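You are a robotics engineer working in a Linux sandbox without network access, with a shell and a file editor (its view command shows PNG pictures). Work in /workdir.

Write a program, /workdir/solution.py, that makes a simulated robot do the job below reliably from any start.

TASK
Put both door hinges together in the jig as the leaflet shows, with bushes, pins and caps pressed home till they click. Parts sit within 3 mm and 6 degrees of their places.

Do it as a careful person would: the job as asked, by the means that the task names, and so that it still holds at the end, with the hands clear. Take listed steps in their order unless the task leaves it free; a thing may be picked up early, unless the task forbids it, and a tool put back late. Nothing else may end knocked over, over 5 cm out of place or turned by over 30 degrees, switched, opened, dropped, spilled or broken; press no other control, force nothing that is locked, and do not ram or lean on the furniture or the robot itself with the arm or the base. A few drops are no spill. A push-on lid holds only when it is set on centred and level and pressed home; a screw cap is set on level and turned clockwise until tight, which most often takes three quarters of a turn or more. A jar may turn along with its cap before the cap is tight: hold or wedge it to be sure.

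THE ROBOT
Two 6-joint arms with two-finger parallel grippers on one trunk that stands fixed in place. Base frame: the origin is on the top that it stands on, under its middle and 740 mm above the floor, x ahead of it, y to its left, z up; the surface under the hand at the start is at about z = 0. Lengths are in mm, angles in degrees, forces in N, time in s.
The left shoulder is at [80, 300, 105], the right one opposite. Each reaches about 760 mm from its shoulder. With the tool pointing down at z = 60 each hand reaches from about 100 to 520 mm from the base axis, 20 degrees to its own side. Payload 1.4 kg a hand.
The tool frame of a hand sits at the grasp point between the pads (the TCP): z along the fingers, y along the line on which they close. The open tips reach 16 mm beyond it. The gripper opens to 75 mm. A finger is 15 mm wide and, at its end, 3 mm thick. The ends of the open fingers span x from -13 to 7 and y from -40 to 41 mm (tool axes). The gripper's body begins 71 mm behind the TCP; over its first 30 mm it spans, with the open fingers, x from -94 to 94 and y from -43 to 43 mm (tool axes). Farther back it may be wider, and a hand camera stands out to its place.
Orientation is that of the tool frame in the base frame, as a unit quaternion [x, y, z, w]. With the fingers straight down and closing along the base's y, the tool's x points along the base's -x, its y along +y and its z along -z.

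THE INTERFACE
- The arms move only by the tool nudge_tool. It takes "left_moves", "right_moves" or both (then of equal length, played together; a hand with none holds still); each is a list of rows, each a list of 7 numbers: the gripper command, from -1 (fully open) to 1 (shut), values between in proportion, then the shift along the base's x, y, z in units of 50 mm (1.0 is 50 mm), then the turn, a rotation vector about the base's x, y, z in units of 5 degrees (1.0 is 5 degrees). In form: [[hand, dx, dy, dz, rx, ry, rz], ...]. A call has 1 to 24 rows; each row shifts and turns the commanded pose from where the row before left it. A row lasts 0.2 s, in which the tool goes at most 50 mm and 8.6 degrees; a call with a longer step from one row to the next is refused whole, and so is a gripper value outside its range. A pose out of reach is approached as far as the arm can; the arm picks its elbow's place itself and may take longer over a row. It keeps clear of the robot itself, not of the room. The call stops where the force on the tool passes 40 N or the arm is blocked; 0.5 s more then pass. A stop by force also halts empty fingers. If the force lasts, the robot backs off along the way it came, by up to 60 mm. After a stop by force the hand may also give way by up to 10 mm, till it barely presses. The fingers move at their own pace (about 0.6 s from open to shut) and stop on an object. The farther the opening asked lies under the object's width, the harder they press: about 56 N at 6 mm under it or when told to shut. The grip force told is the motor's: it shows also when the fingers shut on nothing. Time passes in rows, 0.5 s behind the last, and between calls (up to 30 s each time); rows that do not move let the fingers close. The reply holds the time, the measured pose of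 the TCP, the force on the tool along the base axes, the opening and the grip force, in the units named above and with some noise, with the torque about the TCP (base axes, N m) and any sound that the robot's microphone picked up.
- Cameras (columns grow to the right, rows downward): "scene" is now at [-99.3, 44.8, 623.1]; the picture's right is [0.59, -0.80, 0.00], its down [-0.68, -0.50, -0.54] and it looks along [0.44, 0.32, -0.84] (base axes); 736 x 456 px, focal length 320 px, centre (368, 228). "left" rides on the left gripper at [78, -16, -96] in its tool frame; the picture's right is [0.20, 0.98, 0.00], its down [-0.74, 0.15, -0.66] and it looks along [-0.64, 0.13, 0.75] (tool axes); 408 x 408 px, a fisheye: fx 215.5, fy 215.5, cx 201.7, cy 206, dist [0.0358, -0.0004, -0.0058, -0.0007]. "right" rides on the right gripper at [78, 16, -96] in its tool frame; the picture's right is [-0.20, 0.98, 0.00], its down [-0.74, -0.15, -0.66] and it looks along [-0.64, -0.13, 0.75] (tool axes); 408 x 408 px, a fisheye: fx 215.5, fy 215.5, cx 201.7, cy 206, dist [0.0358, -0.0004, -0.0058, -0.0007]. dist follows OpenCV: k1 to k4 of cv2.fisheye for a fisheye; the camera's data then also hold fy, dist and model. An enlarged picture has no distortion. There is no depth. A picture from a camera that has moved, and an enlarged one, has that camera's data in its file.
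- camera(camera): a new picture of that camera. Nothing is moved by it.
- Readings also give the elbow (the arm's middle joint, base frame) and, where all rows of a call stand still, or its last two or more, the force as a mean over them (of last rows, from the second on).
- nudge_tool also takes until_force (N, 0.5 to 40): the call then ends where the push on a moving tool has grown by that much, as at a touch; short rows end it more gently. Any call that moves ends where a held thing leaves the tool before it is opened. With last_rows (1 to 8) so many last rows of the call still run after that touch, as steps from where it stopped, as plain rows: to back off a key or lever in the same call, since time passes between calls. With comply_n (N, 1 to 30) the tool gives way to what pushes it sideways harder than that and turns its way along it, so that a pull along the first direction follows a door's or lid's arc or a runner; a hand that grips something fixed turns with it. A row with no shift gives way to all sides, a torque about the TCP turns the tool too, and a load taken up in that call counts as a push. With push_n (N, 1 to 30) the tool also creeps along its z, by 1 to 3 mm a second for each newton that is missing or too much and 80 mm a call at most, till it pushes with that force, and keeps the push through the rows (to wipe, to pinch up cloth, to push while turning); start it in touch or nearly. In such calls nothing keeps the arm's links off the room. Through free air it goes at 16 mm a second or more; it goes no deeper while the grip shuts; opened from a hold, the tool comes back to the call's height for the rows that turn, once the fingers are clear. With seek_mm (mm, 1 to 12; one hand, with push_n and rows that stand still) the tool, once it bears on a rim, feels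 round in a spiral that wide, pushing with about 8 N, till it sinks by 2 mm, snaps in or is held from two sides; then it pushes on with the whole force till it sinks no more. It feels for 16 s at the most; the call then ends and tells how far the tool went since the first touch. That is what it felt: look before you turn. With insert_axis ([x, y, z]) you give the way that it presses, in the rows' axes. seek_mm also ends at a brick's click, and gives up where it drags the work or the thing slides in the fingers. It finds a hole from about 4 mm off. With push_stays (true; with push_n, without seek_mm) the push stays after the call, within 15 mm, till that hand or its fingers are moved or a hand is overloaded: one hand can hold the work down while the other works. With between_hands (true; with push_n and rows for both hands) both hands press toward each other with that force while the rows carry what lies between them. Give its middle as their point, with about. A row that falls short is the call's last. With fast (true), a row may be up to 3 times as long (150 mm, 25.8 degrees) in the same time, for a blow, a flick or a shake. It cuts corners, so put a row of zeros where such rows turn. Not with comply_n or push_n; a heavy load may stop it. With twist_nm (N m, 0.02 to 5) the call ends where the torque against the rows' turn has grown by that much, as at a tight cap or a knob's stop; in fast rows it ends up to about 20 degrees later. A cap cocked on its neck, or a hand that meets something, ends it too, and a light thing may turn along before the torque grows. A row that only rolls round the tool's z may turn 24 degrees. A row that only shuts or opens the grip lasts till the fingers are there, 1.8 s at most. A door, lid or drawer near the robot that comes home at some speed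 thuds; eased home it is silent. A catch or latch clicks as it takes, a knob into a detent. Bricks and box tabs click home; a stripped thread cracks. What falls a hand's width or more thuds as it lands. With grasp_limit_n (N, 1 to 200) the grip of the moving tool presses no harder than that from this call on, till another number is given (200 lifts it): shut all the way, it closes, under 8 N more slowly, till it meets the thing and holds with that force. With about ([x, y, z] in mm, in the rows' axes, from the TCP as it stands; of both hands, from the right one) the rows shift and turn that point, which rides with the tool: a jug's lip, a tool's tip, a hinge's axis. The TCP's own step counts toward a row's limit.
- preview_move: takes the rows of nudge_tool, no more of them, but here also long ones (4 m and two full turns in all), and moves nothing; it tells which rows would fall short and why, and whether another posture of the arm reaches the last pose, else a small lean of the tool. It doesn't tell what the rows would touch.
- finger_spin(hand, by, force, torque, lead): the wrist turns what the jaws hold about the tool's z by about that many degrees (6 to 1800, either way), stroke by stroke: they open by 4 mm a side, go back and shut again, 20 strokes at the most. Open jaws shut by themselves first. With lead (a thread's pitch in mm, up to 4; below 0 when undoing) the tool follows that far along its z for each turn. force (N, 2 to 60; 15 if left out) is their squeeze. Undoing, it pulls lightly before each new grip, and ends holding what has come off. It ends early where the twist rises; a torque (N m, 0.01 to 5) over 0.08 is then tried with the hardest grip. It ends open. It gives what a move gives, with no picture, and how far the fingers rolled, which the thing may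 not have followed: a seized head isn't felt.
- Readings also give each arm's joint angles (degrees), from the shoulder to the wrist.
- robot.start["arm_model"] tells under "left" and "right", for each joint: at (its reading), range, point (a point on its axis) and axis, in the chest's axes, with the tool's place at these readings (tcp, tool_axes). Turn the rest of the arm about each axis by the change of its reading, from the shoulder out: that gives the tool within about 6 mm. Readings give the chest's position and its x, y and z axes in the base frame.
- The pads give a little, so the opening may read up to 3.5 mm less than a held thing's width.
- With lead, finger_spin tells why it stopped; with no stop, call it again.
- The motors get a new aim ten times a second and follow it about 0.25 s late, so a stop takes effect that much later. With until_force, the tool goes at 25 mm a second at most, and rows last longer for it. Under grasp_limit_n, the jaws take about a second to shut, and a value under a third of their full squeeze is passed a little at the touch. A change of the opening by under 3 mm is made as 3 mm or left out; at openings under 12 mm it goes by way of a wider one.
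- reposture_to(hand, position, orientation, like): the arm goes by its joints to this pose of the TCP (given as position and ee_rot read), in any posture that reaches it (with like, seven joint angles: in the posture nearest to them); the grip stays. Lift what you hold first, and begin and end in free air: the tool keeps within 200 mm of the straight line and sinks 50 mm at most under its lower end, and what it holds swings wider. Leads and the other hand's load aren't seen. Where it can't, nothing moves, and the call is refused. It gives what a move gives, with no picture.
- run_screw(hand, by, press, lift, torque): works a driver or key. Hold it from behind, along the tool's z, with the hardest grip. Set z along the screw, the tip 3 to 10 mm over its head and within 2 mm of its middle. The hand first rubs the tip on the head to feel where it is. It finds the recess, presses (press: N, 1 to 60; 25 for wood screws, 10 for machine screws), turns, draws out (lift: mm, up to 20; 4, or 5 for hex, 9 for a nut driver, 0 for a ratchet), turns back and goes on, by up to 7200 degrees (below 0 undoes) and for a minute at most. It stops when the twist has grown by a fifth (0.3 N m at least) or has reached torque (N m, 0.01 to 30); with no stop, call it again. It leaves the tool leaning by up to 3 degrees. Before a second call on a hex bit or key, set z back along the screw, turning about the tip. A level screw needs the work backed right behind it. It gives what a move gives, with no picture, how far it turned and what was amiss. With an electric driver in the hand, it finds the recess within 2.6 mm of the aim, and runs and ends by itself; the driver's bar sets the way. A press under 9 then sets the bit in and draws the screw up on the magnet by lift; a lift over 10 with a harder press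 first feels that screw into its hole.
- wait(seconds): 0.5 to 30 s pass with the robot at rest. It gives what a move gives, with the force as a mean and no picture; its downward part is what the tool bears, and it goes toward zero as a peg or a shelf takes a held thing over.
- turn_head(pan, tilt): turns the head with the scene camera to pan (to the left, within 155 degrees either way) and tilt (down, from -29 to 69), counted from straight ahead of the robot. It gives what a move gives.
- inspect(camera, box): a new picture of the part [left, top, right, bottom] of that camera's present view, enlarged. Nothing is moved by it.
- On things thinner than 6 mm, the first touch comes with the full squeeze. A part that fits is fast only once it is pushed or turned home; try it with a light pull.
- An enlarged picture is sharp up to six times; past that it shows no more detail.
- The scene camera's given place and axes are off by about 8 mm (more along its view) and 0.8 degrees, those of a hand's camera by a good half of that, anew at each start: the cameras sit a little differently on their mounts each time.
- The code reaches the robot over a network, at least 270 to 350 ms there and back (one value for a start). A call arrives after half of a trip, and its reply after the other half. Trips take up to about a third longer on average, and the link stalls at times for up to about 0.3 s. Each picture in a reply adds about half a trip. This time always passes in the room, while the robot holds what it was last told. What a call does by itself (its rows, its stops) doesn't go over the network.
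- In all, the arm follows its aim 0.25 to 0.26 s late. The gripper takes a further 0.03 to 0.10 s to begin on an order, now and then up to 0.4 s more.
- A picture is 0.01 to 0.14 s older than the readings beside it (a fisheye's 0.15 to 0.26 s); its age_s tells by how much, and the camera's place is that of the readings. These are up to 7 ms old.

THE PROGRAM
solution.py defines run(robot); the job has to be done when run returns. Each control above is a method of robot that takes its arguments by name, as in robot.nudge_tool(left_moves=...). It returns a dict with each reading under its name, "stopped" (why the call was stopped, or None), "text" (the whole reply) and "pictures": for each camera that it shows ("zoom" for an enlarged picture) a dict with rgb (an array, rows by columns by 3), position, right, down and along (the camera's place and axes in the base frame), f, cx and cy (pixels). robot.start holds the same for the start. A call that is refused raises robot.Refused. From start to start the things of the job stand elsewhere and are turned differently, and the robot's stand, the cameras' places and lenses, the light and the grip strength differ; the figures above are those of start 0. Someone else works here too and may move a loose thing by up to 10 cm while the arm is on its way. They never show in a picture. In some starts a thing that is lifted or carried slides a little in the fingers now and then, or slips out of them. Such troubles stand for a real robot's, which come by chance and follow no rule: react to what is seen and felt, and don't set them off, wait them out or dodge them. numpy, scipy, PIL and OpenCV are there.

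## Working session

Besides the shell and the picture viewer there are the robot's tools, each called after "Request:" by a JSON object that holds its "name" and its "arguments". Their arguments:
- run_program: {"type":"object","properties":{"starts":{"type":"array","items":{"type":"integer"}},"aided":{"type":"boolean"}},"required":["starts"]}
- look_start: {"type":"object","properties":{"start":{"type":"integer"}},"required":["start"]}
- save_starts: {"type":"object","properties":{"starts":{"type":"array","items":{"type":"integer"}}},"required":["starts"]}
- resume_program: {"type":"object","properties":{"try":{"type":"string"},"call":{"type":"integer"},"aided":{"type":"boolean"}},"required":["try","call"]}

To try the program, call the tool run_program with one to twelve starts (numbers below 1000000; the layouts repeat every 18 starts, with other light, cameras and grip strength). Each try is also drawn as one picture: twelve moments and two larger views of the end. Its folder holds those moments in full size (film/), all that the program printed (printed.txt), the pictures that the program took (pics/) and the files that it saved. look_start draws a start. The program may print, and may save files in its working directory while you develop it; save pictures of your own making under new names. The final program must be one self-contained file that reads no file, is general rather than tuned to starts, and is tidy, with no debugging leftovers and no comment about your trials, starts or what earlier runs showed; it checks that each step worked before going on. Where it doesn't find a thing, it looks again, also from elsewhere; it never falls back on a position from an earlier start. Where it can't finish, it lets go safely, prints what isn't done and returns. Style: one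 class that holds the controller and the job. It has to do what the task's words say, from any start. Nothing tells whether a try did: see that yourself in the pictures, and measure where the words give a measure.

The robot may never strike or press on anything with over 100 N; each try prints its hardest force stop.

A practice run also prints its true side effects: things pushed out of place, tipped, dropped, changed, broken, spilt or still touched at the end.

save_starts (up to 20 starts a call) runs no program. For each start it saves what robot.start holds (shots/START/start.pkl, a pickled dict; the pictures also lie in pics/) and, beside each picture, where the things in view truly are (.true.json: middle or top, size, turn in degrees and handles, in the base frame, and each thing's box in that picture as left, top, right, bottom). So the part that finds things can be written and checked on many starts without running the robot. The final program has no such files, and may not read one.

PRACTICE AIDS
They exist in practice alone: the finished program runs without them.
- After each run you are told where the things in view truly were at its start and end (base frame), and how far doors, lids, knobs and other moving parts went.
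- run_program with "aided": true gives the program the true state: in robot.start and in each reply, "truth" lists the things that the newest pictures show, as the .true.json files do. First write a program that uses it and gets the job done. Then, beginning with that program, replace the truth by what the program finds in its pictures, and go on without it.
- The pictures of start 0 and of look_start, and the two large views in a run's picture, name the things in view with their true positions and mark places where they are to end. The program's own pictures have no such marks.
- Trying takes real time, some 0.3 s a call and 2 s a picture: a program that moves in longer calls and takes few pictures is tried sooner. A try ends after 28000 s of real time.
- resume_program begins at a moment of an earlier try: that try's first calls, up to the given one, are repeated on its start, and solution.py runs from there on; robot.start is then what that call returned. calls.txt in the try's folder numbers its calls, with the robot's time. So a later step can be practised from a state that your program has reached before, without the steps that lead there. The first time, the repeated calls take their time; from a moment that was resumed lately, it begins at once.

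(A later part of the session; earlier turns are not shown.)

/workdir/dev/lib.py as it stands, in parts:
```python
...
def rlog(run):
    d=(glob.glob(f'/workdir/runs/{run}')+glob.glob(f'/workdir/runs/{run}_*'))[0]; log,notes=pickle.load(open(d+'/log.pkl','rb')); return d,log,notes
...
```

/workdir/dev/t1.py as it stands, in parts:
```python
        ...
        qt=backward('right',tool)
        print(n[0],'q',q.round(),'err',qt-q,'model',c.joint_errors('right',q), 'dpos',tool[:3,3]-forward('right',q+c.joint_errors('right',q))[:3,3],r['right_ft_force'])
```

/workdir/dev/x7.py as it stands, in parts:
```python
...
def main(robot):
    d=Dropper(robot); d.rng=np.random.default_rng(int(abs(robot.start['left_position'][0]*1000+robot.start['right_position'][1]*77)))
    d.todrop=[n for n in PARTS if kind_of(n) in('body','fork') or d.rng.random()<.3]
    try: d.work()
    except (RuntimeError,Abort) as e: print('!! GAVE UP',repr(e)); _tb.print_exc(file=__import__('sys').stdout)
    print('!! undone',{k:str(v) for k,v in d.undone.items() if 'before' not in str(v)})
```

```bash
cd /workdir; cat src/40_core.py src/42_move.py; cat dev/xcore.py | head -120
```

```text
class HingeAssembly:
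    """Keeps a running estimate of the robot and the parts, moves the arms, and works through the leaflet."""

    def __init__(self, robot):
        self.robot = robot
        self.state = robot.start
        self.nodes = {}
        self.cov = np.zeros((0, 0))
        self.head = self.read_pose(robot.start["pictures"]["scene"])
        self.declare("scene camera", "head", np.eye(4), (5, 5, 8, 0.6, 0.6, 0.6))
        self.gains = {camera: white_balance(picture["rgb"]) for camera, picture in robot.start["pictures"].items()}
        self.arms = {}
        for hand in SIDE:
            tool = self.reading(hand)
            joints = backward(hand, tool)
            self.arms[hand] = SimpleNamespace(aim=tool, joints=joints, lag=np.zeros(6), bias=np.zeros(6), opening=75.0, load=None,
                                              width=0.0, aside=False, place=None, rest=joints, parked=True, known=False, barred=[], pathless=0, steady=FAR)
            for kind, sigma in ERRORS.items():
                self.declare(f"{hand} {kind}", None, np.zeros(6), sigma)
            self.declare(hand + " camera", hand, MOUNT[hand], (3.5, 3.5, 6, 0.35, 0.35, 0.35))
        self.wall = self.active = self.sighting = None
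        self.bench = np.zeros(GRID.shape[:2], np.float32)
        self.chance = np.random.default_rng(0)
        self.clicks = 0
        self.undone = {}

    # ---------------------------------------------------------- the estimate
    def declare(self, name, parent, value, sigma):
        """Start the estimate of a pose in its parent's frame (or of six joint errors) afresh."""
        if name not in self.nodes:
            self.nodes[name] = SimpleNamespace(slot=slice(len(self.cov), len(self.cov) + 6), misses=[], tries=0, clicks=0)
            self.cov = np.pad(self.cov, (0, 6))
        node = self.nodes[name]
        node.parent, node.value, node.lost, node.absences = parent, value, False, 0
        self.cov[node.slot] = self.cov[:, node.slot] = 0
        self.loosen(name, sigma)

    def spread_of(self, name, sigma, about=None):
        """The covariance of a doubt along a pose's own axes, or along those of a frame given in its parent's."""
        A = np.eye(6) if about is None else carry(inv(self.nodes[name].value) @ about)
        return A @ (np.diag(np.square(sigma)) if np.ndim(sigma) == 1 else sigma) @ A.T

    def loosen(self, name, sigma, about=None):
        slot = self.nodes[name].slot
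        self.cov[slot, slot] += self.spread_of(name, sigma, about)

    def joint_errors(self, hand, joints):
        return sum(share * self.nodes[f"{hand} {kind}"].value for kind, share in error_shares(joints).items()) + wrist_sag(hand, joints)

    def true_joints(self, hand):
        arm = self.arms[hand]
        return arm.joints + self.joint_errors(hand, arm.joints) - arm.lag

    def trace(self, name):
        """The pose in the base frame, and how it depends on everything that is estimated."""
        J = np.zeros((6, len(self.cov)))
        if name in (None, "head"):
            return (self.head if name else np.eye(4)), J
        if name in SIDE:
            frames = chain(name, self.true_joints(name))
            axes = joint_axes(frames)
            for kind, share in error_shares(self.arms[name].joints).items():
                J[:, self.nodes[f"{name} {kind}"].slot] = share * axes
            return frames[-1], J
        node = self.nodes[name]
        T, J = self.trace(node.parent)
        T = T @ node.value
        J[:, node.slot] += carry(T)
        return T, J

    def pose(self, name, within=None):
        return inv(self.trace(within)[0]) @ self.trace(name)[0]

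    def relation(self, name, within):
        (T, J), (W, K) = self.trace(name), self.trace(within)
        return inv(W) @ T, carry(inv(T)) @ (J - K)

    def learn(self, J, spread, step, information):
        """Pass a correction of one relative pose on to everything that it depends on."""
        gain = self.cov @ J.T @ np.linalg.inv(spread)
        self.cov -= gain @ (spread - np.linalg.inv(np.linalg.inv(spread) + information)) @ gain.T
        self.cov = (self.cov + self.cov.T) / 2
        change = gain @ step
        for node in self.nodes.values():
            node.value = node.value + change[node.slot] if node.value.ndim == 1 else node.value @ screw(change[node.slot])

    def assume(self, name, within, pose, sigma, point=(0, 0, 0)):
        """Learn that the thing has this pose within another, to sigma along the other's axes at a point of the thing."""
        now, J = self.relation(name, within)
        spread = J @ self.cov @ J.T + 1e-4 * np.eye(6)
        A = carry(inv(frame(apply(now, point))) @ now)
        information = A.T @ np.diag(1 / np.square(sigma, dtype=float)) @ A
        self.learn(J, spread, np.linalg.solve(np.linalg.inv(spread) + information, information @ twist(inv(now) @ pose)), information)

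    def hand_over(self, name, parent):
        """From now on the thing moves with another parent."""
        node = self.nodes[name]
        node.value, J = self.relation(name, parent)
        node.parent = parent
        A = np.eye(len(self.cov))
        A[node.slot] = J
        self.cov = A @ self.cov @ A.T

    def is_lost(self, name):
        return name in self.nodes and (self.nodes[name].lost or self.is_lost(self.nodes[name].parent))

    def riders(self, carrier):
        """All that moves with the carrier."""
        return [rider for name in self.things() if self.nodes[name].parent == carrier for rider in [name] + self.riders(name)]

    def things(self):
        return [name for name in self.nodes if kind_of(name) in SHAPES and not self.is_lost(name)]

    def model(self, name):
        if name in SIDE:
            return finger_shape(round(self.state[name + "_gripper_width"], 1))
        return SHAPES[kind_of(name)]

    def middle(self, name):
        return apply(self.pose(name), self.model(name).middle)

    def bounds(self, name, margin=0.0):
        model = self.model(name)
        low, high = ((-25, model.low[1] + 12, -20), (10, model.high[1] - 12, 16)) if name in SIDE else (model.low, model.high)
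        return apply(self.pose(name), corners(np.subtract(low, margin), np.add(high, margin)))

    def trail(self, *what):
        pass
    # ---------------------------------------------------------------- moving
    def reading(self, hand):
        return frame(self.state[hand + "_position"], Rotation.from_quat(self.state[hand + "_ee_rot"]).as_matrix())

    def ask(self, control, **arguments):
        """Work a control. Note the sounds and readings, and what the joints' motion does to their play and their errors."""
        reply = getattr(self.robot, control)(**arguments)
        self.clicks += any(word in str(reply.get("heard")) for word in ("snap", "click"))
        if "left_position" not in reply:
            return reply
        self.state = reply
        for hand, arm in self.arms.items():
            joints = backward(hand, self.reading(hand))
            moved = joints - arm.joints
            arm.joints, arm.lag = joints, np.clip(arm.lag + moved * (np.abs(moved) > 0.1), -PLAY, PLAY)
            slack = self.nodes[hand + " slack"]
            keep = np.exp(-(np.abs(moved).clip(0.1, 1.5) - 0.1) / 4 - (np.abs(moved).max().clip(0.1) - 0.1) / 40)
            slack.value = slack.value * keep
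            self.cov[slack.slot] *= keep[:, None]
            self.cov[:, slack.slot] *= keep
            self.loosen(hand + " slack", SLACK * np.sqrt(1 - keep ** 2))
        return reply

    def send(self, hand, aims, check=False):
        """Play the aims as rows, with check after a preview, and complain if they fall short or the load is gone."""
        arm, rows, poses = self.arms[hand], [], [self.arms[hand].aim]
        for aim in aims:
            last = poses[-1]
            shift, turn = aim[:3, 3] - last[:3, 3], rotvec(aim @ inv(last))
            count = int(max(norm(shift) / 49, norm(turn) / 8.4)) + 1
            rows += [[float(v) for v in np.r_[1 - arm.opening / 37.5, shift / 50 / count, turn / 5 / count]]] * count
            poses += [frame(last[:3, 3] + shift * t, rot(turn * t) @ last[:3, :3]) for t in np.arange(1, count + 1) / count]
        for first in range(0, len(rows), 24):
            moves, ends = {hand + "_moves": rows[first:first + 24]}, poses[first + 1:first + 25]
            if check and self.falls_short(hand, self.ask("preview_move", **moves), ends):
                raise RuntimeError(f"the {hand} arm would meet the robot")
            reply = self.ask("nudge_tool", **moves)
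            arm.aim, short = ends[-1], self.falls_short(hand, reply, ends)
            if short:
                arm.aim, arm.steady = min(poses[first + short - 1:first + 25], key=lambda aim: norm((aim - self.reading(hand))[:3, 3])), 0
            if reply["stopped"]:
                for each in SIDE:
                    self.arms[each].aim = self.reading(each)
            if arm.load and reply[hand + "_gripper_width"] < max(arm.width - 4, arm.width / 2):
                self.lose(self.let_go(hand, None), "slipped out")
            if reply["stopped"] or short:
                raise RuntimeError(f"the {hand} arm was stopped: {reply['stopped'] or 'out of reach'}")

    def falls_short(self, hand, reply, aims):
        """The number of the first row that falls short by the reply, or 0. Postures like that one get less room from now on."""
        told = re.search(r"\(row (\d+):.*?short by", reply["text"])
        if told:
            arm, joints = self.arms[hand], backward(hand, aims[min(int(told[1]), len(aims)) - 1])
            posture = joints + self.joint_errors(hand, joints)
            known = sum(norm((posture - barred) * JOINT_WEIGHT) < 12 for barred, _, _ in arm.barred)
            arm.barred.append((posture, max(own_room(hand, joints, arm.opening), 0) + 4 + 4 * known, 14))
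        return min(int(told[1]), len(aims)) if told else 0

    def follow(self, hand, postures, push=None, check=False):
        """Go through the true joint postures, aiming ahead of each by what friction, play and the load take away.

        With push, the tool may touch something, and is to press down with that force at the end."""
        arm, last, aims = self.arms[hand], self.true_joints(hand), []
        errors, lag = self.joint_errors(hand, postures[-1]), arm.lag
        loads = [(apply(self.pose(name, hand), centre), Z * weight) for name in self.riders(hand) for centre, weight in [WEIGHTS[kind_of(name)]]]
        for k, posture in enumerate(postures):
            way = np.clip((posture - last) / 0.08, -1, 1)
            lag = np.clip(lag + 2 * PLAY * way, -PLAY, PLAY)
            lead = yielding(hand, posture, loads + [(14 * Z, -Z * (push or 0) * (k + 1) / len(postures))])
            aims.append(forward(hand, posture - errors + lag + arm.bias + FRICTION * way + lead))
            last = posture
        self.send(hand, aims, check)
        if push is None:
            miss = (last - errors + lag - arm.joints) * (np.abs(way) > 0.7)
            arm.steady += 1
            if arm.steady < 8:  # after a row fell short, the pose that the robot was left aiming at has to be learnt
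                arm.aim = forward(hand, backward(hand, arm.aim) - miss / arm.steady)
            else:
                arm.bias = np.clip(arm.bias + 0.3 * np.clip(miss, -0.6, 0.6), -1.5, 1.5)

    def line(self, hand, goal, pace=12.0, push=None):
        """Take the tool straight to the true pose, by pace mm a row."""
        start = self.pose(hand)
        shift, turn = goal[:3, 3] - start[:3, 3], rotvec(goal @ inv(start))
        count = int(max(norm(shift) / pace, norm(turn) / 3)) + 1
        postures = backward(hand, np.array([frame(start[:3, 3] + shift * t, rot(turn * t) @ start[:3, :3])
                                            for t in np.arange(1, count + 1) / count]))
        if joint_room(hand, postures - self.joint_errors(hand, postures[-1])).min() < -0.5:
            raise RuntimeError(f"the {hand} arm doesn't reach")
        self.follow(hand, postures, push)

    def settle(self, hand, goal, tolerance, pace=5.0):
        """Go to the pose, and again while the readings say that the tool is off it sideways by more than the tolerance."""
        for attempt in range(4):
            self.line(hand, goal, pace)
            miss = self.pose(hand)[:3, 3] - goal[:3, 3]
            self.trail("settle", miss)
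            if attempt and norm(miss) > 7:
                self.arms[hand].barred.append((backward(hand, goal), 100, 4))
                self.arms[hand].steady = 0
                raise RuntimeError(f"the {hand} hand met something")
            if norm(miss[:2]) < tolerance and abs(miss[2]) < 1.2:
                return

    def go(self, hand, goal):
        """Take the tool to the true pose on a clear path, slowing down at the end."""
        postures, last = [], self.true_joints(hand)
        for stop in self.path(hand, backward(hand, goal)):
            a, b = forward(hand, last), forward(hand, stop)
            count = int(max(np.abs(stop - last).max() / 7, norm(a[:3, 3] - b[:3, 3]) / 36, norm(rotvec(b @ inv(a))) / 7)) + 1
            postures += [last + (stop - last) * t for t in np.arange(1, count + 1) / count]
            postures.insert(-1, stop + 0.25 * (last - stop) / count)
            last = stop
        self.arms[hand].pathless = 0
        self.follow(hand, postures, check=True)

    def lift(self, hand, by):
        """Raise the tool by that much, or by as much of it as the arm's joints allow."""
        goals = np.array([shifted(self.pose(hand), Z * by * share) for share in (1, 0.75, 0.5, 0.25, 0)])
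        room = self.room(hand, backward(hand, goals), self.arms[hand].opening, self.true_joints(OTHER[hand]))[:, 0]
        self.line(hand, goals[np.argmax(room >= min(-2, room[-1] - 2))], 10)

    def grip(self, hand, opening):
        self.arms[hand].opening = float(np.clip(opening, 0, 75))
        self.send(hand, [self.arms[hand].aim])

    def let_go(self, hand, parent):
        """Note that the hand's load now rests on the parent."""
        name, self.arms[hand].load = self.arms[hand].load, None
        self.hand_over(name, parent)
        return name

    def lose(self, name, how):
        """Note that the part isn't where it was thought to be."""
        self.nodes[name].misses.append(self.middle(name))
        self.hand_over(name, None)
        self.nodes[name].lost = True
        raise RuntimeError(f"the {name} {how}")

class Abort(BaseException): pass
class Dev(HingeAssembly):
    errors=0
    def trail(s,what,*a):
        if what=='observe':
            view,name,prior,fit,surprise=a
            print('   #%d see %-9s found %.2f n %3d holes %.2f surprise %4.1f'%(len(s.robot.log)-1,name,fit.found,fit.count,fit.holes,surprise),twist(inv(prior)@fit.pose) if surprise>=0 else (s.pose(view.camera)@fit.pose)[:3,3])
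            s.robot.note('observe',name,prior,fit.pose,fit.found,{n:s.pose(n,view.camera) for n in s.things()+list(SIDE)},s.state[view.source+'_gripper_width'] if view.source in SIDE else 0,view.camera)
        else: print('#%d'%(len(s.robot.log)-1),what,*a)
        if what in('DONE','FAILED'): s.errors=0
        if what in('pick','seek','deliver') or what.startswith('!!'):
            import zlib,pickle
            s.robot.note('state',zlib.compress(pickle.dumps({**{k:v for k,v in vars(s).items() if k not in('robot','undone')},'bench':np.uint8(s.bench*255),'state':{k:v for k,v in s.state.items() if k!='pictures'}})))
        if what.startswith('!!'):
            s.errors+=1
            if s.errors>=globals().get('PATIENCE',5): raise RuntimeError('patience %s'%(a,))
class Dropper(Dev):
    """opens the fingers once for each chosen part somewhere on its way"""
    def send(s,hand,aims,check=False):
        arm=s.arms[hand]; name=arm.load
        if check and name in s.todrop and not arm.aside and len(aims)>5:
            s.todrop.remove(name); k=int(s.rng.uniform(.05,1)**1.5*(len(aims)-3))+1
            if k>1: super().send(hand,aims[:k-1],check)
            rows=[]; last=arm.aim
            for j,aim in enumerate(aims[k-1:k+2]):
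                rows.append([float(v) for v in np.r_[1-(arm.width+14)/37.5,np.clip((aim-last)[:3,3]/50,-.55,.55),np.clip(rotvec(aim@inv(last))/5,-.95,.95)]])
                last=frame(last[:3,3]+50*np.array(rows[-1][1:4]),rot(5*np.array(rows[-1][4:]))@last[:3,:3])
            s.ask('nudge_tool',**{hand+'_moves':rows}); arm.aim=last; s.trail('DROPPED',name,s.middle(name))
            return super().send(hand,[arm.aim])
        return super().send(hand,aims,check)
```

```bash
cd /workdir; cat src/30_vision.py; grep -vE "^(ask|observe)" runs/039_start57/log.txt | grep -nE "DROPPED|!!|DONE|FAILED|pick|gripped" | cut -c1-150 | head -70
```

```text
# -------------------------------------------------------------------- vision
FAR, CELL = 1e5, 5.0
GRID = np.stack(np.meshgrid(np.arange(-450, 800, CELL), np.arange(-950, 950, CELL), 0, indexing="ij"), -1)[:, :, 0]
GLOBE = unit(np.random.default_rng(0).normal(size=(80, 3)))


def ramp(v, low, high):
    return np.clip((v - low) / (high - low), 0, 1)


def likeness(rgb, look):
    """How much each pixel looks like the material, from 0 to 1."""
    r, g, b = np.moveaxis(np.asarray(rgb, np.float32), -1, 0)
    top = np.maximum(np.maximum(r, g), b) + 6
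    if look == "yellow":
        return ramp((np.minimum(r, 1.25 * g) - b) / top, 0.25, 0.5) * ramp((r - g) / top, -0.25, -0.1)
    if look == "brass":  # olive where it mirrors the bench
        return ramp((np.minimum(r, 1.25 * g) - b) / top, 0.04, 0.2) * ramp((r - g) / top, -0.4, -0.25)
    if look == "blue":
        return ramp((b - r) / top, 0.2, 0.4) * ramp((b - g) / top, 0.05, 0.15)
    if look == "red":
        return ramp((r - np.maximum(g, b)) / top, 0.2, 0.4)
    if look == "bench":
        return ramp((g - r) / top, 0.1, 0.22) * ramp((g - b) / top, -0.02, 0.04)
    if look == "paper":
        return ramp(r, 70, 100) * ramp((r - g) / top, -0.15, -0.05)
    if look == "dark":
        return (1 - ramp(top, 130, 190)) * (1 - ramp(top - np.minimum(np.minimum(r, g), b), 24, 40))
    return np.ones_like(r)


COLOURED = ("yellow", "brass", "blue", "red", "paper")


def white_balance(rgb):
    """Gains that give the green bench the same tint in every camera."""
    r, g, b = np.float32(rgb).reshape(-1, 3).T
    bench = (g > 1.1 * r) & (g > 0.97 * b) & (g > 40)
    if bench.mean() < 0.02:
        return np.ones(3, np.float32)
    return np.float32([0.68 / np.median(r[bench] / g[bench]), 1, 0.87 / np.median(b[bench] / g[bench])])


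def view_of(rgb, f, centre, depth):
    """A picture ready for measuring. depth tells how far away the robot is where it shows."""
    return SimpleNamespace(rgb=rgb, tone=16 * np.sqrt(rgb), f=f, centre=centre, depth=depth, maps={})


def whole_view(view):
    """The same lens with a far wider picture in which nothing is hidden."""
    return SimpleNamespace(rgb=np.broadcast_to(0, (9000, 9000, 3)), depth=np.broadcast_to(FAR, (9000, 9000)), f=view.f, centre=view.centre + 4000)


def shrunk(view, scale):
    rgb, depth = (cv2.resize(image, None, fx=scale, fy=scale, interpolation=way)
                  for image, way in ((view.rgb, cv2.INTER_AREA), (view.depth, cv2.INTER_NEAREST)))
    return view_of(cv2.GaussianBlur(rgb, (0, 0), 0.5), view.f * scale, (view.centre + 0.5) * scale - 0.5, depth)


def project(view, P):
    return view.centre + view.f * P[..., :2] / np.maximum(P[..., 2:], 1.0)


def outline(view, model, pose, others=()):
    """The model's edge points that the camera sees, with the picture's normals there.

    pose is the model's frame in the camera's; others are (model, pose) pairs that may hide it."""
    eye = inv(pose)[:3, 3]
    ray = unit(eye - model.P)
    a, b = (ray * model.A).sum(1), (ray * model.B).sum(1)
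    border = (a * b < 0) & ~model.inner
    uv = project(view, apply(pose, model.P))
    keep = (border | (model.sharp & (np.maximum(a, b) > 0.08))) & (apply(pose, model.P)[:, 2] > 20)
    keep &= (uv > 3).all(1) & (uv < np.array(view.rgb.shape[1::-1]) - 4).all(1)
    i = np.flatnonzero(keep)
    i = i[view.depth[uv[i, 1].astype(int), uv[i, 0].astype(int)] > apply(pose, model.P[i])[:, 2]]
    i = i[~crossed(model.solids, model.P[i], eye - model.P[i], -0.15)]
    for other, at in others:
        to_other = inv(at) @ pose
        P = apply(to_other, model.P[i])
        i = i[~crossed(other.solids, P, inv(at)[:3, 3] - P, 0.8)]
    P, T, A, B, ray, border = model.P[i], model.T[i], model.A[i], model.B[i], ray[i], border[i]
    out = unit(np.cross(T, ray))
    out *= np.where((out * (A + B)).sum(1) < 0, -1, 1)[:, None]
    bulge = np.where(border[:, None], out, unit(A + B))
    P = P + model.radius[i, None] * (bulge - (A + B) / (1 + (A * B).sum(1))[:, None])
    uv = project(view, apply(pose, P))
    along = unit(project(view, apply(pose, P + 0.1 * T)) - uv)
    normal = along[:, ::-1] * [1, -1]
    normal *= np.sign(((project(view, apply(pose, P + 0.1 * out)) - uv) * normal).sum(1) + 1e-12)[:, None]
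    look = model.look[i]
    alone = np.zeros(len(i), bool)
    for name in set(look) & set(COLOURED):
        k = np.flatnonzero((look == name) & ~model.hole[i])
        Q = model.P[i[k]] + 0.6 * out[k]
        alone[k] = ~crossed([s for s in model.solids if s.look == name], Q + 60 * ray[k], -260 * ray[k], 0)
    weight = np.where(alone, 1.0, np.where(border, 0.8, np.where(model.inner[i], 0.35, 0.55)))
    return SimpleNamespace(P=P, uv=uv, normal=normal, look=look, alone=alone, hole=model.hole[i], weight=weight)


def silhouette(view, pieces, pose):
    """A mask of where the pieces show in the picture."""
    mask = np.zeros(view.depth.shape, np.uint8)
    for piece in pieces:
        P = apply(pose, np.vstack([piece.points, piece.edges[:, :3]]))
        if (P[:, 2] > 20).sum() > 2:
            cv2.fillConvexPoly(mask, cv2.convexHull(project(view, P[P[:, 2] > 20]).astype(np.int32)), 1)
    return mask


def edge_peaks(view, line, reach, count=3):
    """For each outline point, the strongest steps of colour along its normal: offsets in pixels and strengths."""
    steps = np.arange(-reach - 3, reach + 3.1, 0.5)
    at = line.uv[:, None] + steps[:, None] * line.normal[:, None]
    tone = 0
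    for k in (-1.5, 0, 1.5):
        q = (at + k * line.normal[:, None, ::-1] * [1, -1]).astype(np.float32)
        tone = tone + cv2.remap(view.tone, q[..., 0], q[..., 1], cv2.INTER_LINEAR, borderMode=cv2.BORDER_REPLICATE) / 3
    slope = norm(tone[:, 2:] - tone[:, :-2])
    left, mid, right = slope[:, 3:-5], slope[:, 4:-4], slope[:, 5:-3]
    strength = np.where((mid >= left) & (mid > right), mid.clip(1.0) - 1.0, 0)
    strength = strength / (strength + 8)
    for name in set(line.look):
        k = (line.look == name) & ~line.hole
        like = likeness((tone[k] / 16) ** 2, name)
        inside, outside = like[:, :-10], like[:, 10:]
        if name in COLOURED:
            inside = inside * np.where(line.alone[k, None], (inside - outside).clip(0) ** 0.5, outside)
        strength[k] *= 0.03 + 0.97 * inside
    offset = steps[5:-5] + 0.25 * (left - right) / np.minimum(left - 2 * mid + right, -1e-6) * (strength > 0)
    best = np.argsort(-strength, axis=1)[:, :count]
    return np.take_along_axis(offset, best, 1), np.take_along_axis(strength, best, 1)


def refine(view, model, pose, prior, sigma, others=(), reaches=(8, 4, 2)):
    """Pull the model onto the picture's edges. sigma says how far it may lie from the prior, in its own axes.

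    Returns the pose, the shares of the outline and of the holes' rims that were found, and the information that the picture gave."""
    inverse = np.diag(1 / np.asarray(sigma, float) ** 2) if np.ndim(sigma) == 1 else np.linalg.inv(sigma)
    found, support, information = 0.0, 0.0, np.zeros((6, 6))
    for reach in reaches:
        line = outline(view, model, pose, others)
        if len(line.P) < 8:
            return SimpleNamespace(pose=pose, found=0.0, holes=0.0, support=0.0, information=np.zeros((6, 6)), count=0)
        offset, strength = edge_peaks(view, line, reach)
        trust = line.weight * min(1.0, 60 / len(line.P)) ** 0.5
        for spread in np.linspace(0.7, 0.3, 4) * reach:
            C = apply(pose, line.P)
            miss = offset - ((project(view, C) - line.uv) * line.normal).sum(1)[:, None]
            vote = strength * np.exp(-0.5 * (miss / spread) ** 2)
            error = (vote * miss).sum(1) / (vote.sum(1) + 1e-9)
            w = trust * vote.max(1) / max(0.35, 0.3 * spread) ** 2
            g = np.c_[line.normal, -(line.normal * C[:, :2]).sum(1) / C[:, 2]] * (view.f / C[:, 2:]) @ pose[:3, :3]
            J = np.c_[g, np.radians(np.cross(line.P, g))]
            information = (J.T * w) @ J
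            pull = inverse @ twist(inv(prior) @ pose)
            pose = pose @ screw(np.linalg.solve(information + inverse, J.T @ (w * error) - pull))
        hit = (np.minimum(strength / 0.3, 1) * np.exp(-0.5 * (miss / 0.8) ** 2)).max(1)
        found = (hit @ line.weight) / line.weight.sum()
        support = (hit * strength.max(1) ** 0.5) @ line.weight
    holes = (hit[line.hole].sum() + 2) / (line.hole.sum() + 6)
    return SimpleNamespace(pose=pose, found=found, holes=holes, support=support, information=information, count=len(line.P))


def edge_maps(view, look):
    """Half-size maps of edge strength for eight directions."""
    if look not in view.maps:
        image = 120 * likeness(view.rgb, look)[..., None] if look in COLOURED else view.tone
        image = cv2.resize(image, None, fx=0.5, fy=0.5, interpolation=cv2.INTER_AREA)
        gx, gy = (np.atleast_3d(cv2.Sobel(image, -1, *d)) / 8 for d in ((1, 0), (0, 1)))
        size = [norm(gx * np.cos(a) + gy * np.sin(a)) for a in np.arange(8) * np.pi / 8]
        maps = [(size[k] - size[k - 4]) / (size[k] + 5) for k in range(8)]
        view.maps[look] = [cv2.GaussianBlur(np.maximum(m, 0.4 * m).astype(np.float32), (0, 0), 1.3) for m in maps]
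    return view.maps[look]


def slide(view, model, pose, reach, others=()):
    """Shift the model across the picture, by up to reach mm, to where its outline fits best."""
    line = outline(view, model, pose, others)
    if len(line.P) < 8:
        return 0.0, pose
    depth = apply(pose, line.P)[:, 2].mean()
    n = int(np.clip(reach * view.f / depth / 2, 2, 110))
    use = np.flatnonzero(line.alone | ((line.weight > 0.4) & ~np.isin(line.look, COLOURED)))
    use = use[::len(use) // 200 + 1]
    looks = np.where(line.alone, line.look, "any")[use]
    maps = {look: [np.pad(m, n + 2) for m in edge_maps(view, look)] for look in set(looks)}
    turn = np.round(np.arctan2(line.normal[:, 1], line.normal[:, 0]) * 8 / np.pi).astype(int) % 8
    total = np.zeros((2 * n + 1, 2 * n + 1), np.float32)
    for (u, v), k, look in zip(np.round(line.uv[use] / 2 - 0.25).astype(int) + 2, turn[use], looks):
        total += maps[look][k][v:v + 2 * n + 1, u:u + 2 * n + 1]
    grid = np.arange(-n, n + 1) / n
    total *= 1 - 0.15 * (grid[:, None] ** 2 + grid ** 2)
    v, u = np.unravel_index(total.argmax(), total.shape)
    return total[v, u] / (len(use) + 20), shifted(pose, np.array([u - n, v - n, 0]) * 2 * depth / view.f)


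def locate(view, model, prior, spread, others, efforts):
    """Find the model near the prior: slide it from a number of guesses, then refine the best of them.

    While the fit is poor, the search is repeated with the next effort."""
    ray = inv(prior)[:3, 3] - model.middle
    across = np.eye(3) - np.outer(unit(ray), unit(ray))
    reach = 2.5 * np.sqrt(0.8 + np.diag(across @ spread[:3, :3] @ across).max())
    pixels, turn = reach * view.f / norm(ray), min(np.sqrt(np.diag(spread)[3:].max()), 20)
    rng, inverse = np.random.default_rng(0), np.linalg.inv(spread)

    def merit(fit):
        d = twist(inv(prior) @ fit.pose)
        return fit.support * np.exp(-0.006 * d @ inverse @ d)

    fits = [refine(view, model, prior, prior, spread, others)]
    for effort in efforts:
        guesses, wider = [], effort ** 0.3
        for k in range(effort * int(np.clip(pixels / 5, 1, 10) + turn)):
            pose = prior @ screw((k > 0) * wider * rng.multivariate_normal(np.zeros(6), spread))
            was, now = apply(prior, model.middle), apply(pose, model.middle)
            guesses.append(slide(view, model, shifted(pose, was * now[2] / was[2] - now), wider * reach, others))
        guesses.sort(key=lambda guess: -guess[0])
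        fits += [refine(view, model, pose, prior, spread, others) for _, pose in guesses[:effort + 2 * (pixels > 20) + int(turn / 2)]]
        best = refine(view, model, max(fits, key=merit).pose, prior, spread, others, reaches=(3, 2))
        if best.found > 0.68:
            break
    return best


def search(view, camera, model, poses, reach, others=(), lean=1.0):
    """The best fit of the model among poses in the base frame, each of which may be off by the reach and tilted by lean."""
    eye, distance = camera[:3, 3], norm(apply(poses[0], model.middle) - camera[:3, 3])
    small = shrunk(view, min(1.0, 130 * distance / model.size / view.f))
    guesses = []
    for pose in poses:
        score, moved = slide(small, model, inv(camera) @ pose, reach, others)
        was, ray = apply(pose, model.middle), apply(camera @ moved, model.middle) - eye
        guesses.append((score, shifted(pose, eye + ray * (was[2] - eye[2]) / ray[2] - was)))
    guesses.sort(key=lambda guess: -guess[0])
    fits = []
    for _, pose in guesses[:5 + min(len(poses) // 30, 25)]:
        A = carry(inv(pose) @ frame(apply(pose, model.middle)))
        spread = A @ np.diag(np.array([reach, reach, 0.015 * distance + (lean - 1) / 2, lean, lean, 10]) ** 2) @ A.T
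        prior = inv(camera) @ pose
        fit = refine(small, model, prior, prior, spread, others, (6, 4, 2))
        fits.append(refine(view, model, fit.pose, prior, spread, others, (5, 3, 2)))
    return max(fits, key=worth)


def worth(fit):
    return fit.support * fit.found * (1 + fit.holes)
16:#18 pick body 0 right 9.846758103823113 6.1 [  0.   0. 180.]
21:#31 pick body 0 right 9.58890977833585 6.1 [  0.   0. 180.]
29:#43 gripped 6.6 [ 0.36  0.74 -2.25  0.1  -0.19  0.1 ]
57:#64 DONE body 0 91.5
58:#64 pick body 1 right 18.28074236542145 6.1 [  7.85  -0.   179.83]
64:#72 gripped 6.6 [-0.11  0.9  -0.06  0.16  0.05 -0.2 ]
82:#87 DONE body 1 125.2
83:#87 pick bush 0 right 6.432535309141706 22 [ 0. -5.  0.]
88:#96 gripped 20.6 [-0.15 -0.79 -0.73 -0.01 -0.03 -0.17]
122:#125 DONE bush 0 178.9
123:#125 pick bush 1 right 6.429028759878381 22 [ 0. -5.  0.]
128:#132 gripped 20.6 [ 0.73 -0.69  1.94 -0.07 -0.32  0.05]
131:#142 pick bush 1 right 6.155403100044661 22 [ 0. -5.  0.]
136:#149 gripped 20.6 [ 0.19 -0.92 -0.53  0.1   0.04 -0.03]
170:#177 DONE bush 1 251.2
171:#177 pick fork 1 right 22.78897685333725 30.0 [-11.77  11.77  89.44]
176:#184 !! fork 1 the right arm was stopped: out of reach
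177:#185 pick fork 1 right 27.374090406991836 30.0 [-7.85  7.85 89.75]
182:#192 gripped 29.7 [-0.83 -0.07  1.26  0.01  0.08 -0.15]
206:#209 pick body 0 right 26.03866475796795 6.1 [  0.   0. 180.]
211:#216 gripped 6.6 [-0.08  0.9  -0.6   0.19 -0.01  0.46]
214:#226 pick body 0 right 9.930877222779428 6.1 [  0.   0. 180.]
219:#233 gripped 6.6 [-0.29  0.94 -0.74  0.42  0.15  0.61]
220:#234 !! body 0 the body 0 slipped out
224:#239 pick body 0 right 1502.6455205441948 6.1 [-163.14    0.     76.07]
229:#245 !! body 0 the right arm was stopped: stopped in row 7 (right hand): the force on the tool passed its limit at 42 N (the readings are from aft
230:#246 pick body 0 right 1502.5055298957707 6.1 [  -0. -110.   -0.]
233:#251 !! body 0 the body 0 isn't where it was
237:#256 pick body 0 right 44.729427699420775 6.1 [ 76.07  -0.   163.14]
243:#263 !! body 0 the body 0 isn't where it was
322:#371 !! body 0 the body 0 can't be taken where it seems to lie
461:#579 pick body 0 left 46.66048174286048 6.1 [ 90.    -0.   155.88]
469:#590 !! body 0 the left hand met something
470:#591 pick body 0 left 36.95040009035135 6.1 [ 0. 10.  0.]
473:#596 !! body 0 the body 0 isn't where it was
477:#601 !! body 0 the body 0 can't be taken where it seems to lie
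483:#608 pick body 0 right 78.74613258008696 6.1 [  0. 130.   0.]
486:#617 !! body 0 the body 0 isn't where it was
487:#617 FAILED fork 0 patience ('body 0', RuntimeError("the body 0 isn't where it was"))
488:#619 pick body 1 right 9.556465097142757 6.1 [  0.   0. 180.]
493:#624 !! body 1 the body 1 isn't where it was
500:#635 pick body 1 right 9.4644964834274 6.1 [  0.   0. 180.]
505:#640 !! body 1 the body 1 isn't where it was
513:#652 pick body 1 right 9.490958573288925 6.1 [  0.   0. 180.]
518:#659 gripped 6.6 [ 0.2   0.15 -1.1   0.17  0.11 -0.01]
519:#661 !! body 1 the body 1 slipped out
524:#670 pick body 1 right 70.55733308300208 6.1 [ 0. 90.  0.]
527:#673 !! body 1 the body 1 isn't where it was
566:!! Traceback (most recent call last):
```

```bash
cd /workdir; ls runs/039_start57 | head -20; sed -n '206,245p;512,530p' runs/039_start57/log.txt | cut -c1-170; grep -nE "^ *(23[2-5]|66[0-2])\b" runs/039_start57/calls.txt | cut -c1-400
```

```text
calls.txt
film
film.png
log.pkl
log.txt
pics
printed.txt
solution.py
#209 pick body 0 right 26.03866475796795 6.1 [  0.   0. 180.]
   #212 see body 0    found 0.63 n 210 holes 0.42 surprise  6.1 [-2.27  0.3  -0.33 -0.62  0.29  1.02]
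   #214 see right     found 0.60 n 123 holes 0.33 surprise 13.9 [ 1.53  0.3  -1.28  0.25  0.03  0.01]
   #214 see body 0    found 0.62 n 228 holes 0.38 surprise  2.0 [-0.88  0.65  0.27  0.16  0.25 -0.01]
#215 settle [-0.13 -0.71  0.18]
#216 gripped 6.6 [-0.08  0.9  -0.6   0.19 -0.01  0.46]
   #219 see body 0    found 0.69 n 186 holes 0.57 surprise  5.2 [-0.41  0.15 -0.46 -0.41 -0.    0.36]
#219 deliver body 0
#226 pick body 0 right 9.930877222779428 6.1 [  0.   0. 180.]
   #229 see body 0    found 0.64 n 174 holes 0.47 surprise 11.9 [-0.75 -1.35  0.47 -1.28  0.    0.87]
   #231 see right     found 0.60 n 127 holes 0.33 surprise 16.5 [ 1.55  0.31 -1.3   0.29  0.03 -0.01]
   #231 see body 0    found 0.60 n 172 holes 0.33 surprise  5.9 [-0.97 -0.66  0.52 -0.09  0.01 -0.02]
#232 settle [ 0.59 -0.7   0.11]
#233 gripped 6.6 [-0.29  0.94 -0.74  0.42  0.15  0.61]
#234 !! body 0 the body 0 slipped out
#237 seek body 0
   #238 see body 0    found 0.53 n 241 holes 0.47 surprise -1.0 [ 196.12 -218.14   33.95]
   #239 see body 0    found 0.68 n 139 holes 0.63 surprise -1.0 [ 201.12 -195.64   23.22]
#239 pick body 0 right 1502.6455205441948 6.1 [-163.14    0.     76.07]
   #242 see body 0    found 0.89 n  37 holes 0.33 surprise 19.4 [21.54  1.31  3.15 -2.96  3.24  4.96]
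   #244 see right     found 0.61 n  57 holes 0.33 surprise 72.7 [ 4.47  0.2  -2.81 -0.18  0.01 -0.14]
   #244 see body 0    found 0.49 n  45 holes 0.33 surprise 10.2 [-3.08 -0.3   2.22 -0.57 -3.56  0.37]
   #244 see body 0    found 0.75 n  77 holes 0.33 surprise 12.9 [-10.98   1.11   4.56  -1.73   0.64   5.92]
#245 !! body 0 the right arm was stopped: stopped in row 7 (right hand): the force on the tool passed its limit at 42 N (the readings are from after the stop); the comman
#246 pick body 0 right 1502.5055298957707 6.1 [  -0. -110.   -0.]
   #251 see body 0    found 0.40 n  89 holes 0.23 surprise  5.9 [ 0.01 -3.32  0.82  0.52 -1.47 -1.15]
   #251 see body 0    found 0.49 n 115 holes 0.41 surprise  6.4 [-11.56  -4.92  -2.84   2.84   2.42  -9.44]
#251 !! body 0 the body 0 isn't where it was
#254 seek body 0
   #255 see body 0    found 0.57 n 224 holes 0.42 surprise -1.0 [ 168.66 -238.69   56.25]
   #256 see body 0    found 0.80 n  97 holes 0.56 surprise -1.0 [ 247.54 -237.19    4.76]
#256 pick body 0 right 44.729427699420775 6.1 [ 76.07  -0.   163.14]
   #261 see body 0    found 0.39 n  64 holes 0.33 surprise 13.9 [-4.95  6.87  3.59  0.69 -5.08 -4.06]
   #261 see body 0    found 0.54 n 173 holes 0.30 surprise 11.9 [ 7.16  0.25  8.38  1.36 11.67 -5.44]
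   #263 see right     found 0.66 n  83 holes 0.33 surprise  8.7 [ 0.05 -0.25  0.01 -0.17 -0.01  0.01]
   #263 see body 0    found 0.22 n 140 holes 0.33 surprise 14.7 [ 1.62  1.38  3.38  0.39  0.17 -0.51]
   #263 see body 0    found 0.33 n 102 holes 0.33 surprise  4.5 [ 1.33  2.28  3.67  0.84 -1.99 -4.52]
#263 !! body 0 the body 0 isn't where it was
#266 seek body 0
   #267 see body 0    found 0.56 n 238 holes 0.51 surprise -1.0 [ 158.38 -237.09   34.7 ]
   #652 see body 1    found 0.58 n 283 holes 0.59 surprise -1.0 [280.36 -43.85   2.19]
#652 pick body 1 right 9.490958573288925 6.1 [  0.   0. 180.]
   #655 see body 1    found 0.58 n 256 holes 0.27 surprise  3.5 [ 0.55  1.66 -1.08 -0.56 -0.04  0.17]
   #657 see right     found 0.66 n 121 holes 0.33 surprise 10.3 [ 1.35  0.33 -1.14  0.16  0.04 -0.01]
   #657 see body 1    found 0.51 n 254 holes 0.37 surprise  6.5 [-1.37 -0.58 -0.69 -0.22  0.14 -0.47]
#658 settle [-0.11 -0.32  1.18]
#659 gripped 6.6 [ 0.2   0.15 -1.1   0.17  0.11 -0.01]
#661 !! body 1 the body 1 slipped out
#664 seek body 1
   #665 see body 1    found 0.57 n 305 holes 0.29 surprise -1.0 [300.25 -59.77  -2.37]
   #666 see body 1    found 0.72 n 218 holes 0.59 surprise -1.0 [ 211.74 -230.06   21.35]
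   #670 see body 1    found 0.59 n 195 holes 0.33 surprise -1.0 [ 209.91 -260.05   40.57]
#670 pick body 1 right 70.55733308300208 6.1 [ 0. 90.  0.]
   #673 see body 1    found 0.45 n 208 holes 0.33 surprise  4.0 [-3.   -0.72 -2.31  2.5   0.39  5.04]
   #673 see body 1    found 0.47 n 180 holes 0.33 surprise  0.9 [-2.49 -0.38 -2.2   2.85  0.3   4.82]
#673 !! body 1 the body 1 isn't where it was
#676 seek body 1
   #677 see body 1    found 0.55 n 258 holes 0.49 surprise -1.0 [295.22 -62.71  -4.98]
   #678 see body 1    found 0.60 n 211 holes 0.38 surprise -1.0 [ 165.39 -260.48   70.16]
232:232 343.9 s nudge_tool
233:233 345.1 s nudge_tool
234:234 346.9 s nudge_tool
235:235 348.0 s nudge_tool
660:660 1917.3 s nudge_tool
661:661 1918.7 s nudge_tool
662:662 1919.7 s nudge_tool
```

```bash
cd /workdir; cat dev/rec.py dev/replay.py dev/t12.py dev/x5.py; cat dev/show.py | head -60
```

```text
# ---------------------------------------------------------------- DEV ONLY
import pickle as _pickle, time as _time, traceback as _tb
np.set_printoptions(precision=2, suppress=True, linewidth=200)
class Rec:
    def __init__(s, robot):
        s._r = robot; s.start = robot.start; s.Refused = robot.Refused; s.log = [('start', {}, s._strip(robot.start))]; s.notes = []
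    def _strip(s, r):
        d = {k: v for k, v in r.items() if k != 'pictures'}
        d['pictures'] = {c: {k: v for k, v in p.items() if k != 'rgb'} for c, p in r.get('pictures', {}).items()}
        return d
    def __getattr__(s, name):
        f = getattr(s._r, name)
        def call(**k):
            try:
                r = f(**k)
            except s.Refused as e:
                s.log.append((name, k, {'refused': str(e)})); raise
            s.log.append((name, k, s._strip(r))); return r
        return call
    def note(s, *a): s.notes.append((len(s.log) - 1,) + a)
    def save(s): _pickle.dump((s.log, s.notes), open('log.pkl', 'wb'))
def run(robot):
    import signal, threading, os, sys
    r = Rec(robot); limit = globals().get('WATCHDOG', 420)
    def bark(*a): raise KeyboardInterrupt('watchdog')
    def kill(): print('WATCHDOG KILL'); sys.stdout.flush(); r.save(); os._exit(1)
    t = threading.Timer(limit + 40, kill); t.daemon = True; t.start()
    try: signal.signal(signal.SIGALRM, bark); signal.alarm(limit)
    except Exception as e: print('no alarm', e)
    t0 = _time.time(); real_out = sys.stdout; sys.stdout = open('log.txt', 'w', buffering=1)
    try: main(r)
    except BaseException: print('!!', _tb.format_exc()); print(_tb.format_exc()[-150:], file=real_out)
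    finally:
        try: signal.alarm(0)
        except Exception: pass
        t.cancel(); r.save(); sys.stdout.close(); sys.stdout = real_out; print(''.join(l[:160] for l in open('log.txt') if l.startswith('!!'))[-900:], end=''); print('real %.0f s, cpu %.0f s, %d calls' % (_time.time() - t0, _time.process_time(), len(r.log)))
"""state(run, call): the controller as it was when that call had returned and the next was about to be made (or at the end), with today's code."""
from lib import *
import io,contextlib,os
for _f in ['']: exec(compile('\n'.join(open(f).read() for f in sorted(glob.glob('/workdir/src/4*.py'))),'job','exec'))
class Stop(BaseException): pass
class Fake:
    class Refused(Exception): pass
    def __init__(s,run,upto):
        s.d,s.rec,_=rlog(run); s.upto=upto; s.log=[0]
        s.fs=[f for f in sorted(glob.glob(s.d+'/pics/*.png'),key=lambda f:int(f.split('/')[-1].split('_')[0])) if not f.split('/')[-1].startswith('000')]
        s.fs=dict(zip([i for i,x in enumerate(s.rec) if x[0]=='inspect' and 'refused' not in x[2]],s.fs))
        s.start=dict(s.rec[0][2]); s.start['pictures']={c:{**p,'rgb':cv2.imread(s.d+'/pics/000_%s.png'%c)[:,:,::-1]} for c,p in s.start['pictures'].items()}
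    def note(s,*a): pass
    def __getattr__(s,name):
        def call(**k):
            i=len(s.log)
            if i>s.upto or i>=len(s.rec): raise Stop()
            n,kk,r=s.rec[i]; assert n==name,(i,n,name); s.log.append(0)
            if 'refused' in r: raise s.Refused(r['refused'])
            if n=='inspect': r={**r,'pictures':{'zoom':{**r['pictures']['zoom'],'rgb':cv2.imread(s.fs[i])[:,:,::-1]}}}
            return r
        return call
def state(run,upto):
    cache='/tmp/state_%s_%d.pkl'%(run,upto); r=Fake(run,upto)
    if not os.path.exists(cache):
        ns={'__name__':'old'}; exec(compile(open(r.d+'/solution.py').read(),'old','exec'),ns); d=ns['Dev'](r)
        with contextlib.redirect_stdout(io.StringIO()):
            try: d.work()
            except (Stop,ns['Abort'],RuntimeError): pass
            except AssertionError as e: print('DIVERGED',e,file=sys.stderr)
        pickle.dump({k:v for k,v in vars(d).items() if k!='robot'},open(cache,'wb'))
    c=HingeAssembly(r); fresh={h:vars(a) for h,a in c.arms.items()}; vars(c).update(pickle.load(open(cache,'rb')))
    for h,a in c.arms.items():
        for k,v in fresh[h].items(): vars(a).setdefault(k,v)
    r.upto=10**6; r.log=[0]*(upto+1)
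    return c
def saved(run,call):
    """the state that the run noted last at or before that call"""
    import zlib
    r=Fake(run,10**6); k,_,blob=[n for n in rlog(run)[2] if n[1]=='state' and n[0]<=call][-1]
    c=HingeAssembly(r); fresh={h:vars(a) for h,a in c.arms.items()}; vars(c).update(pickle.loads(zlib.decompress(blob))); c.bench=np.float32(c.bench)/255
    for h,a in c.arms.items():
        for key,v in fresh[h].items(): vars(a).setdefault(key,v)
    for h in SIDE:
        for kind,sg in ERRORS.items():
            if f'{h} {kind}' not in c.nodes: c.declare(f'{h} {kind}',None,np.zeros(6),sg)
    r.log=[0]*(k+1); return c
"""t12.py: replay searches: run:call:name ..."""
from replay import *
ims=[]
for arg in sys.argv[1:]:
    run,call,name=arg.split(':'); name=name.replace('_',' '); call=int(call)
    c=saved(run,call); k=len(c.robot.log)-1; src=c.robot.rec[k][1]['camera']
    c.robot.log=[0]*k; view=c.picture(src); c.sighting=None
    def trail(what,*a):
        if what=='observe':
            v,n,_,fit,_=a; T=c.pose(v.camera)@fit.pose
            print('  #%d found %.2f holes %.2f n %d sup %.0f'%(len(c.robot.log)-1,fit.found,fit.holes,fit.count,fit.support),apply(T,c.model(n).middle),'down',-T[2,:3],'%.0fs'%(time.time()-t0),flush=True)
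            im=overlay(v,[(c.model(n),fit.pose)],1,.6); uv=project(v,apply(fit.pose,c.model(n).middle)).astype(int); h=130
            im=np.pad(im,((h,h),(h,h),(0,0)))[max(uv[1],0):max(uv[1],0)+2*h,max(uv[0],0):max(uv[0],0)+2*h].copy()
            if im.size: cv2.putText(im,'%s #%d %.2f %.2f'%(run[-2:],len(c.robot.log)-1,fit.found,fit.holes),(2,12),0,.4,(255,0,255)); ims.append(im)
    c.trail=trail; t0=time.time(); orig=c.spots; c.spots=lambda *a: orig(*a)[:int(os.environ.get('N',1))]
    print(arg,c.seek(view,name,c.nodes[name].misses[0],{}))
sheet(ims,'view/a.png',5)
WATCHDOG=2400; PATIENCE=10
def main(robot):
    d=Dev(robot)
    try: d.work()
    except (RuntimeError,Abort) as e: print('!! GAVE UP',repr(e)); _tb.print_exc(file=__import__('sys').stdout)
    print('!! undone',{k:str(v) for k,v in d.undone.items() if 'before' not in str(v)})
"""show.py run first last [cols scale] : overlays of the observations between two calls"""
from lib import *
run=sys.argv[1]; a,b=int(sys.argv[2]),int(sys.argv[3]); cols=int(sys.argv[4]) if len(sys.argv)>4 else 4; sc=float(sys.argv[5]) if len(sys.argv)>5 else 1
d,log,notes=rlog(run); idx=[i for i,(n,k,r) in enumerate(log) if n in('inspect','camera') and 'refused' not in r]
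fs=[f for f in sorted(glob.glob(d+'/pics/*.png'),key=lambda f:int(f.split('/')[-1].split('_')[0])) if not f.split('/')[-1].startswith('000')]; ims=[]
for i,f in zip(idx,fs):
    if not a<=i<=b: continue
    N=[n for n in notes if n[0]==i and n[1]=='observe']; v=load(f)
    items={n[2]:(finger_shape(round(2*n[7])/2) if n[2] in SIDE else SHAPES[kind_of(n[2])],n[4]) for n in N}
    if N and N[0][8][0]!='s' and N[0][8].split()[0] not in items: items['f']=(finger_shape(round(2*N[0][7])/2),N[0][6][N[0][8].split()[0]])
    im=overlay(v,list(items.values()) if 'raw' not in sys.argv else [],sc,.6); cv2.putText(im,'%d '%i+' '.join('%s %.2f'%(n[2],n[5]) for n in N),(3,12),0,.4,(255,0,255)); ims.append(im)
sheet(ims,'view/a.png',cols); print(len(ims))
```

```bash
cd /workdir/dev; python show.py 039_start57 226 245 4 0.8; python - <<'E'
from lib import *
d,log,notes=rlog('039_start57')
for i in (233,234,235,659,660,661):
    n,k,r=log[i]; print(i,n,len(k.get('right_moves',[])),{a:r.get(a) for a in('right_position','right_ft_force','right_gripper_width','right_grip_force','stopped','heard')}); print('   ',r['text'][:260].replace('\n',' | '))
E
```

```text
7
233 nudge_tool 1 {'right_position': [247.0, -189.1, 66.1], 'right_ft_force': [1.8, -0.2, 3.9], 'right_gripper_width': 6.6, 'right_grip_force': 52.0, 'stopped': None, 'heard': None}
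    clock: 345.1 | left_position: [300.5, 245.1, 292.5] | left_ee_rot: [0.001, 0.97, -0.056, 0.238] | left_ft_force: [0.3, 0.0, -0.1] | left_mean force: [-0.09, -0.18, 0.12] | left_moment: [-0.02, -0.02, 0.02] | left_gripper_width: 74.9 | left_grip_force: 0.1 | left_joint angles:
234 nudge_tool 4 {'right_position': [246.9, -192.4, 95.7], 'right_ft_force': [-0.6, 0.1, -1.7], 'right_gripper_width': 0.0, 'right_grip_force': 39.8, 'stopped': 'stopped in row 4 (right hand): the held thing left the tool; the commanded pose is now the measured one', 'heard': None}
    clock: 346.9 | left_position: [300.5, 245.1, 292.5] | left_ee_rot: [0.001, 0.97, -0.056, 0.238] | left_ft_force: [0.3, 0.0, -0.4] | left_moment: [0.01, 0.0, -0.03] | left_gripper_width: 74.9 | left_grip_force: 0.0 | left_joint angles: [10.0, -9.8, 0.0, 74.5, 87.1, 88.4, 10.
235 nudge_tool 1 {'right_position': [246.5, -191.4, 95.5], 'right_ft_force': [2.7, -0.3, 0.8], 'right_gripper_width': 0.0, 'right_grip_force': 40.2, 'stopped': None, 'heard': None}
    clock: 348.0 | left_position: [300.5, 245.2, 292.5] | left_ee_rot: [0.001, 0.97, -0.056, 0.238] | left_ft_force: [-0.6, 0.8, 0.0] | left_moment: [-0.01, 0.02, -0.02] | left_gripper_width: 74.9 | left_grip_force: 0.0 | left_joint angles: [10.0, -9.8, 0.0, 74.5, 87.1, 88.4, 1
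659 nudge_tool 1 {'right_position': [279.3, -85.6, 47.4], 'right_ft_force': [0.4, 1.4, 2.4], 'right_gripper_width': 6.6, 'right_grip_force': 51.9, 'stopped': None, 'heard': None}
    clock: 1915.7 | left_position: [-191.6, 142.0, 154.1] | left_ee_rot: [0.972, 0.226, -0.066, 0.021] | left_ft_force: [0.7, -0.2, -0.1] | left_mean force: [0.23, 0.09, -0.05] | left_moment: [-0.03, 0.0, 0.02] | left_gripper_width: 74.9 | left_grip_force: 0.0 | left_joint angles
660 nudge_tool 4 {'right_position': [280.5, -85.1, 69.3], 'right_ft_force': [0.1, 0.0, -5.8], 'right_gripper_width': 6.6, 'right_grip_force': 52.1, 'stopped': None, 'heard': None}
    clock: 1917.3 | left_position: [-191.6, 142.0, 154.1] | left_ee_rot: [0.972, 0.226, -0.066, 0.021] | left_ft_force: [-0.3, 0.5, 0.3] | left_moment: [-0.02, 0.0, 0.02] | left_gripper_width: 74.9 | left_grip_force: 0.1 | left_joint angles: [148.6, 8.0, 0.0, 88.5, 75.5, 89.9, 
661 nudge_tool 6 {'right_position': [282.9, -82.8, 100.6], 'right_ft_force': [-0.3, 1.4, -2.3], 'right_gripper_width': 0.0, 'right_grip_force': 37.6, 'stopped': 'stopped in row 3 (right hand): the held thing left the tool; the commanded pose is now the measured one', 'heard': None}
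    clock: 1918.7 | left_position: [-191.6, 142.0, 154.0] | left_ee_rot: [0.972, 0.226, -0.066, 0.021] | left_ft_force: [0.6, 0.0, -0.2] | left_moment: [-0.03, 0.01, -0.02] | left_gripper_width: 74.9 | left_grip_force: 0.0 | left_joint angles: [148.6, 8.0, 0.0, 88.5, 75.5, 89.9
```

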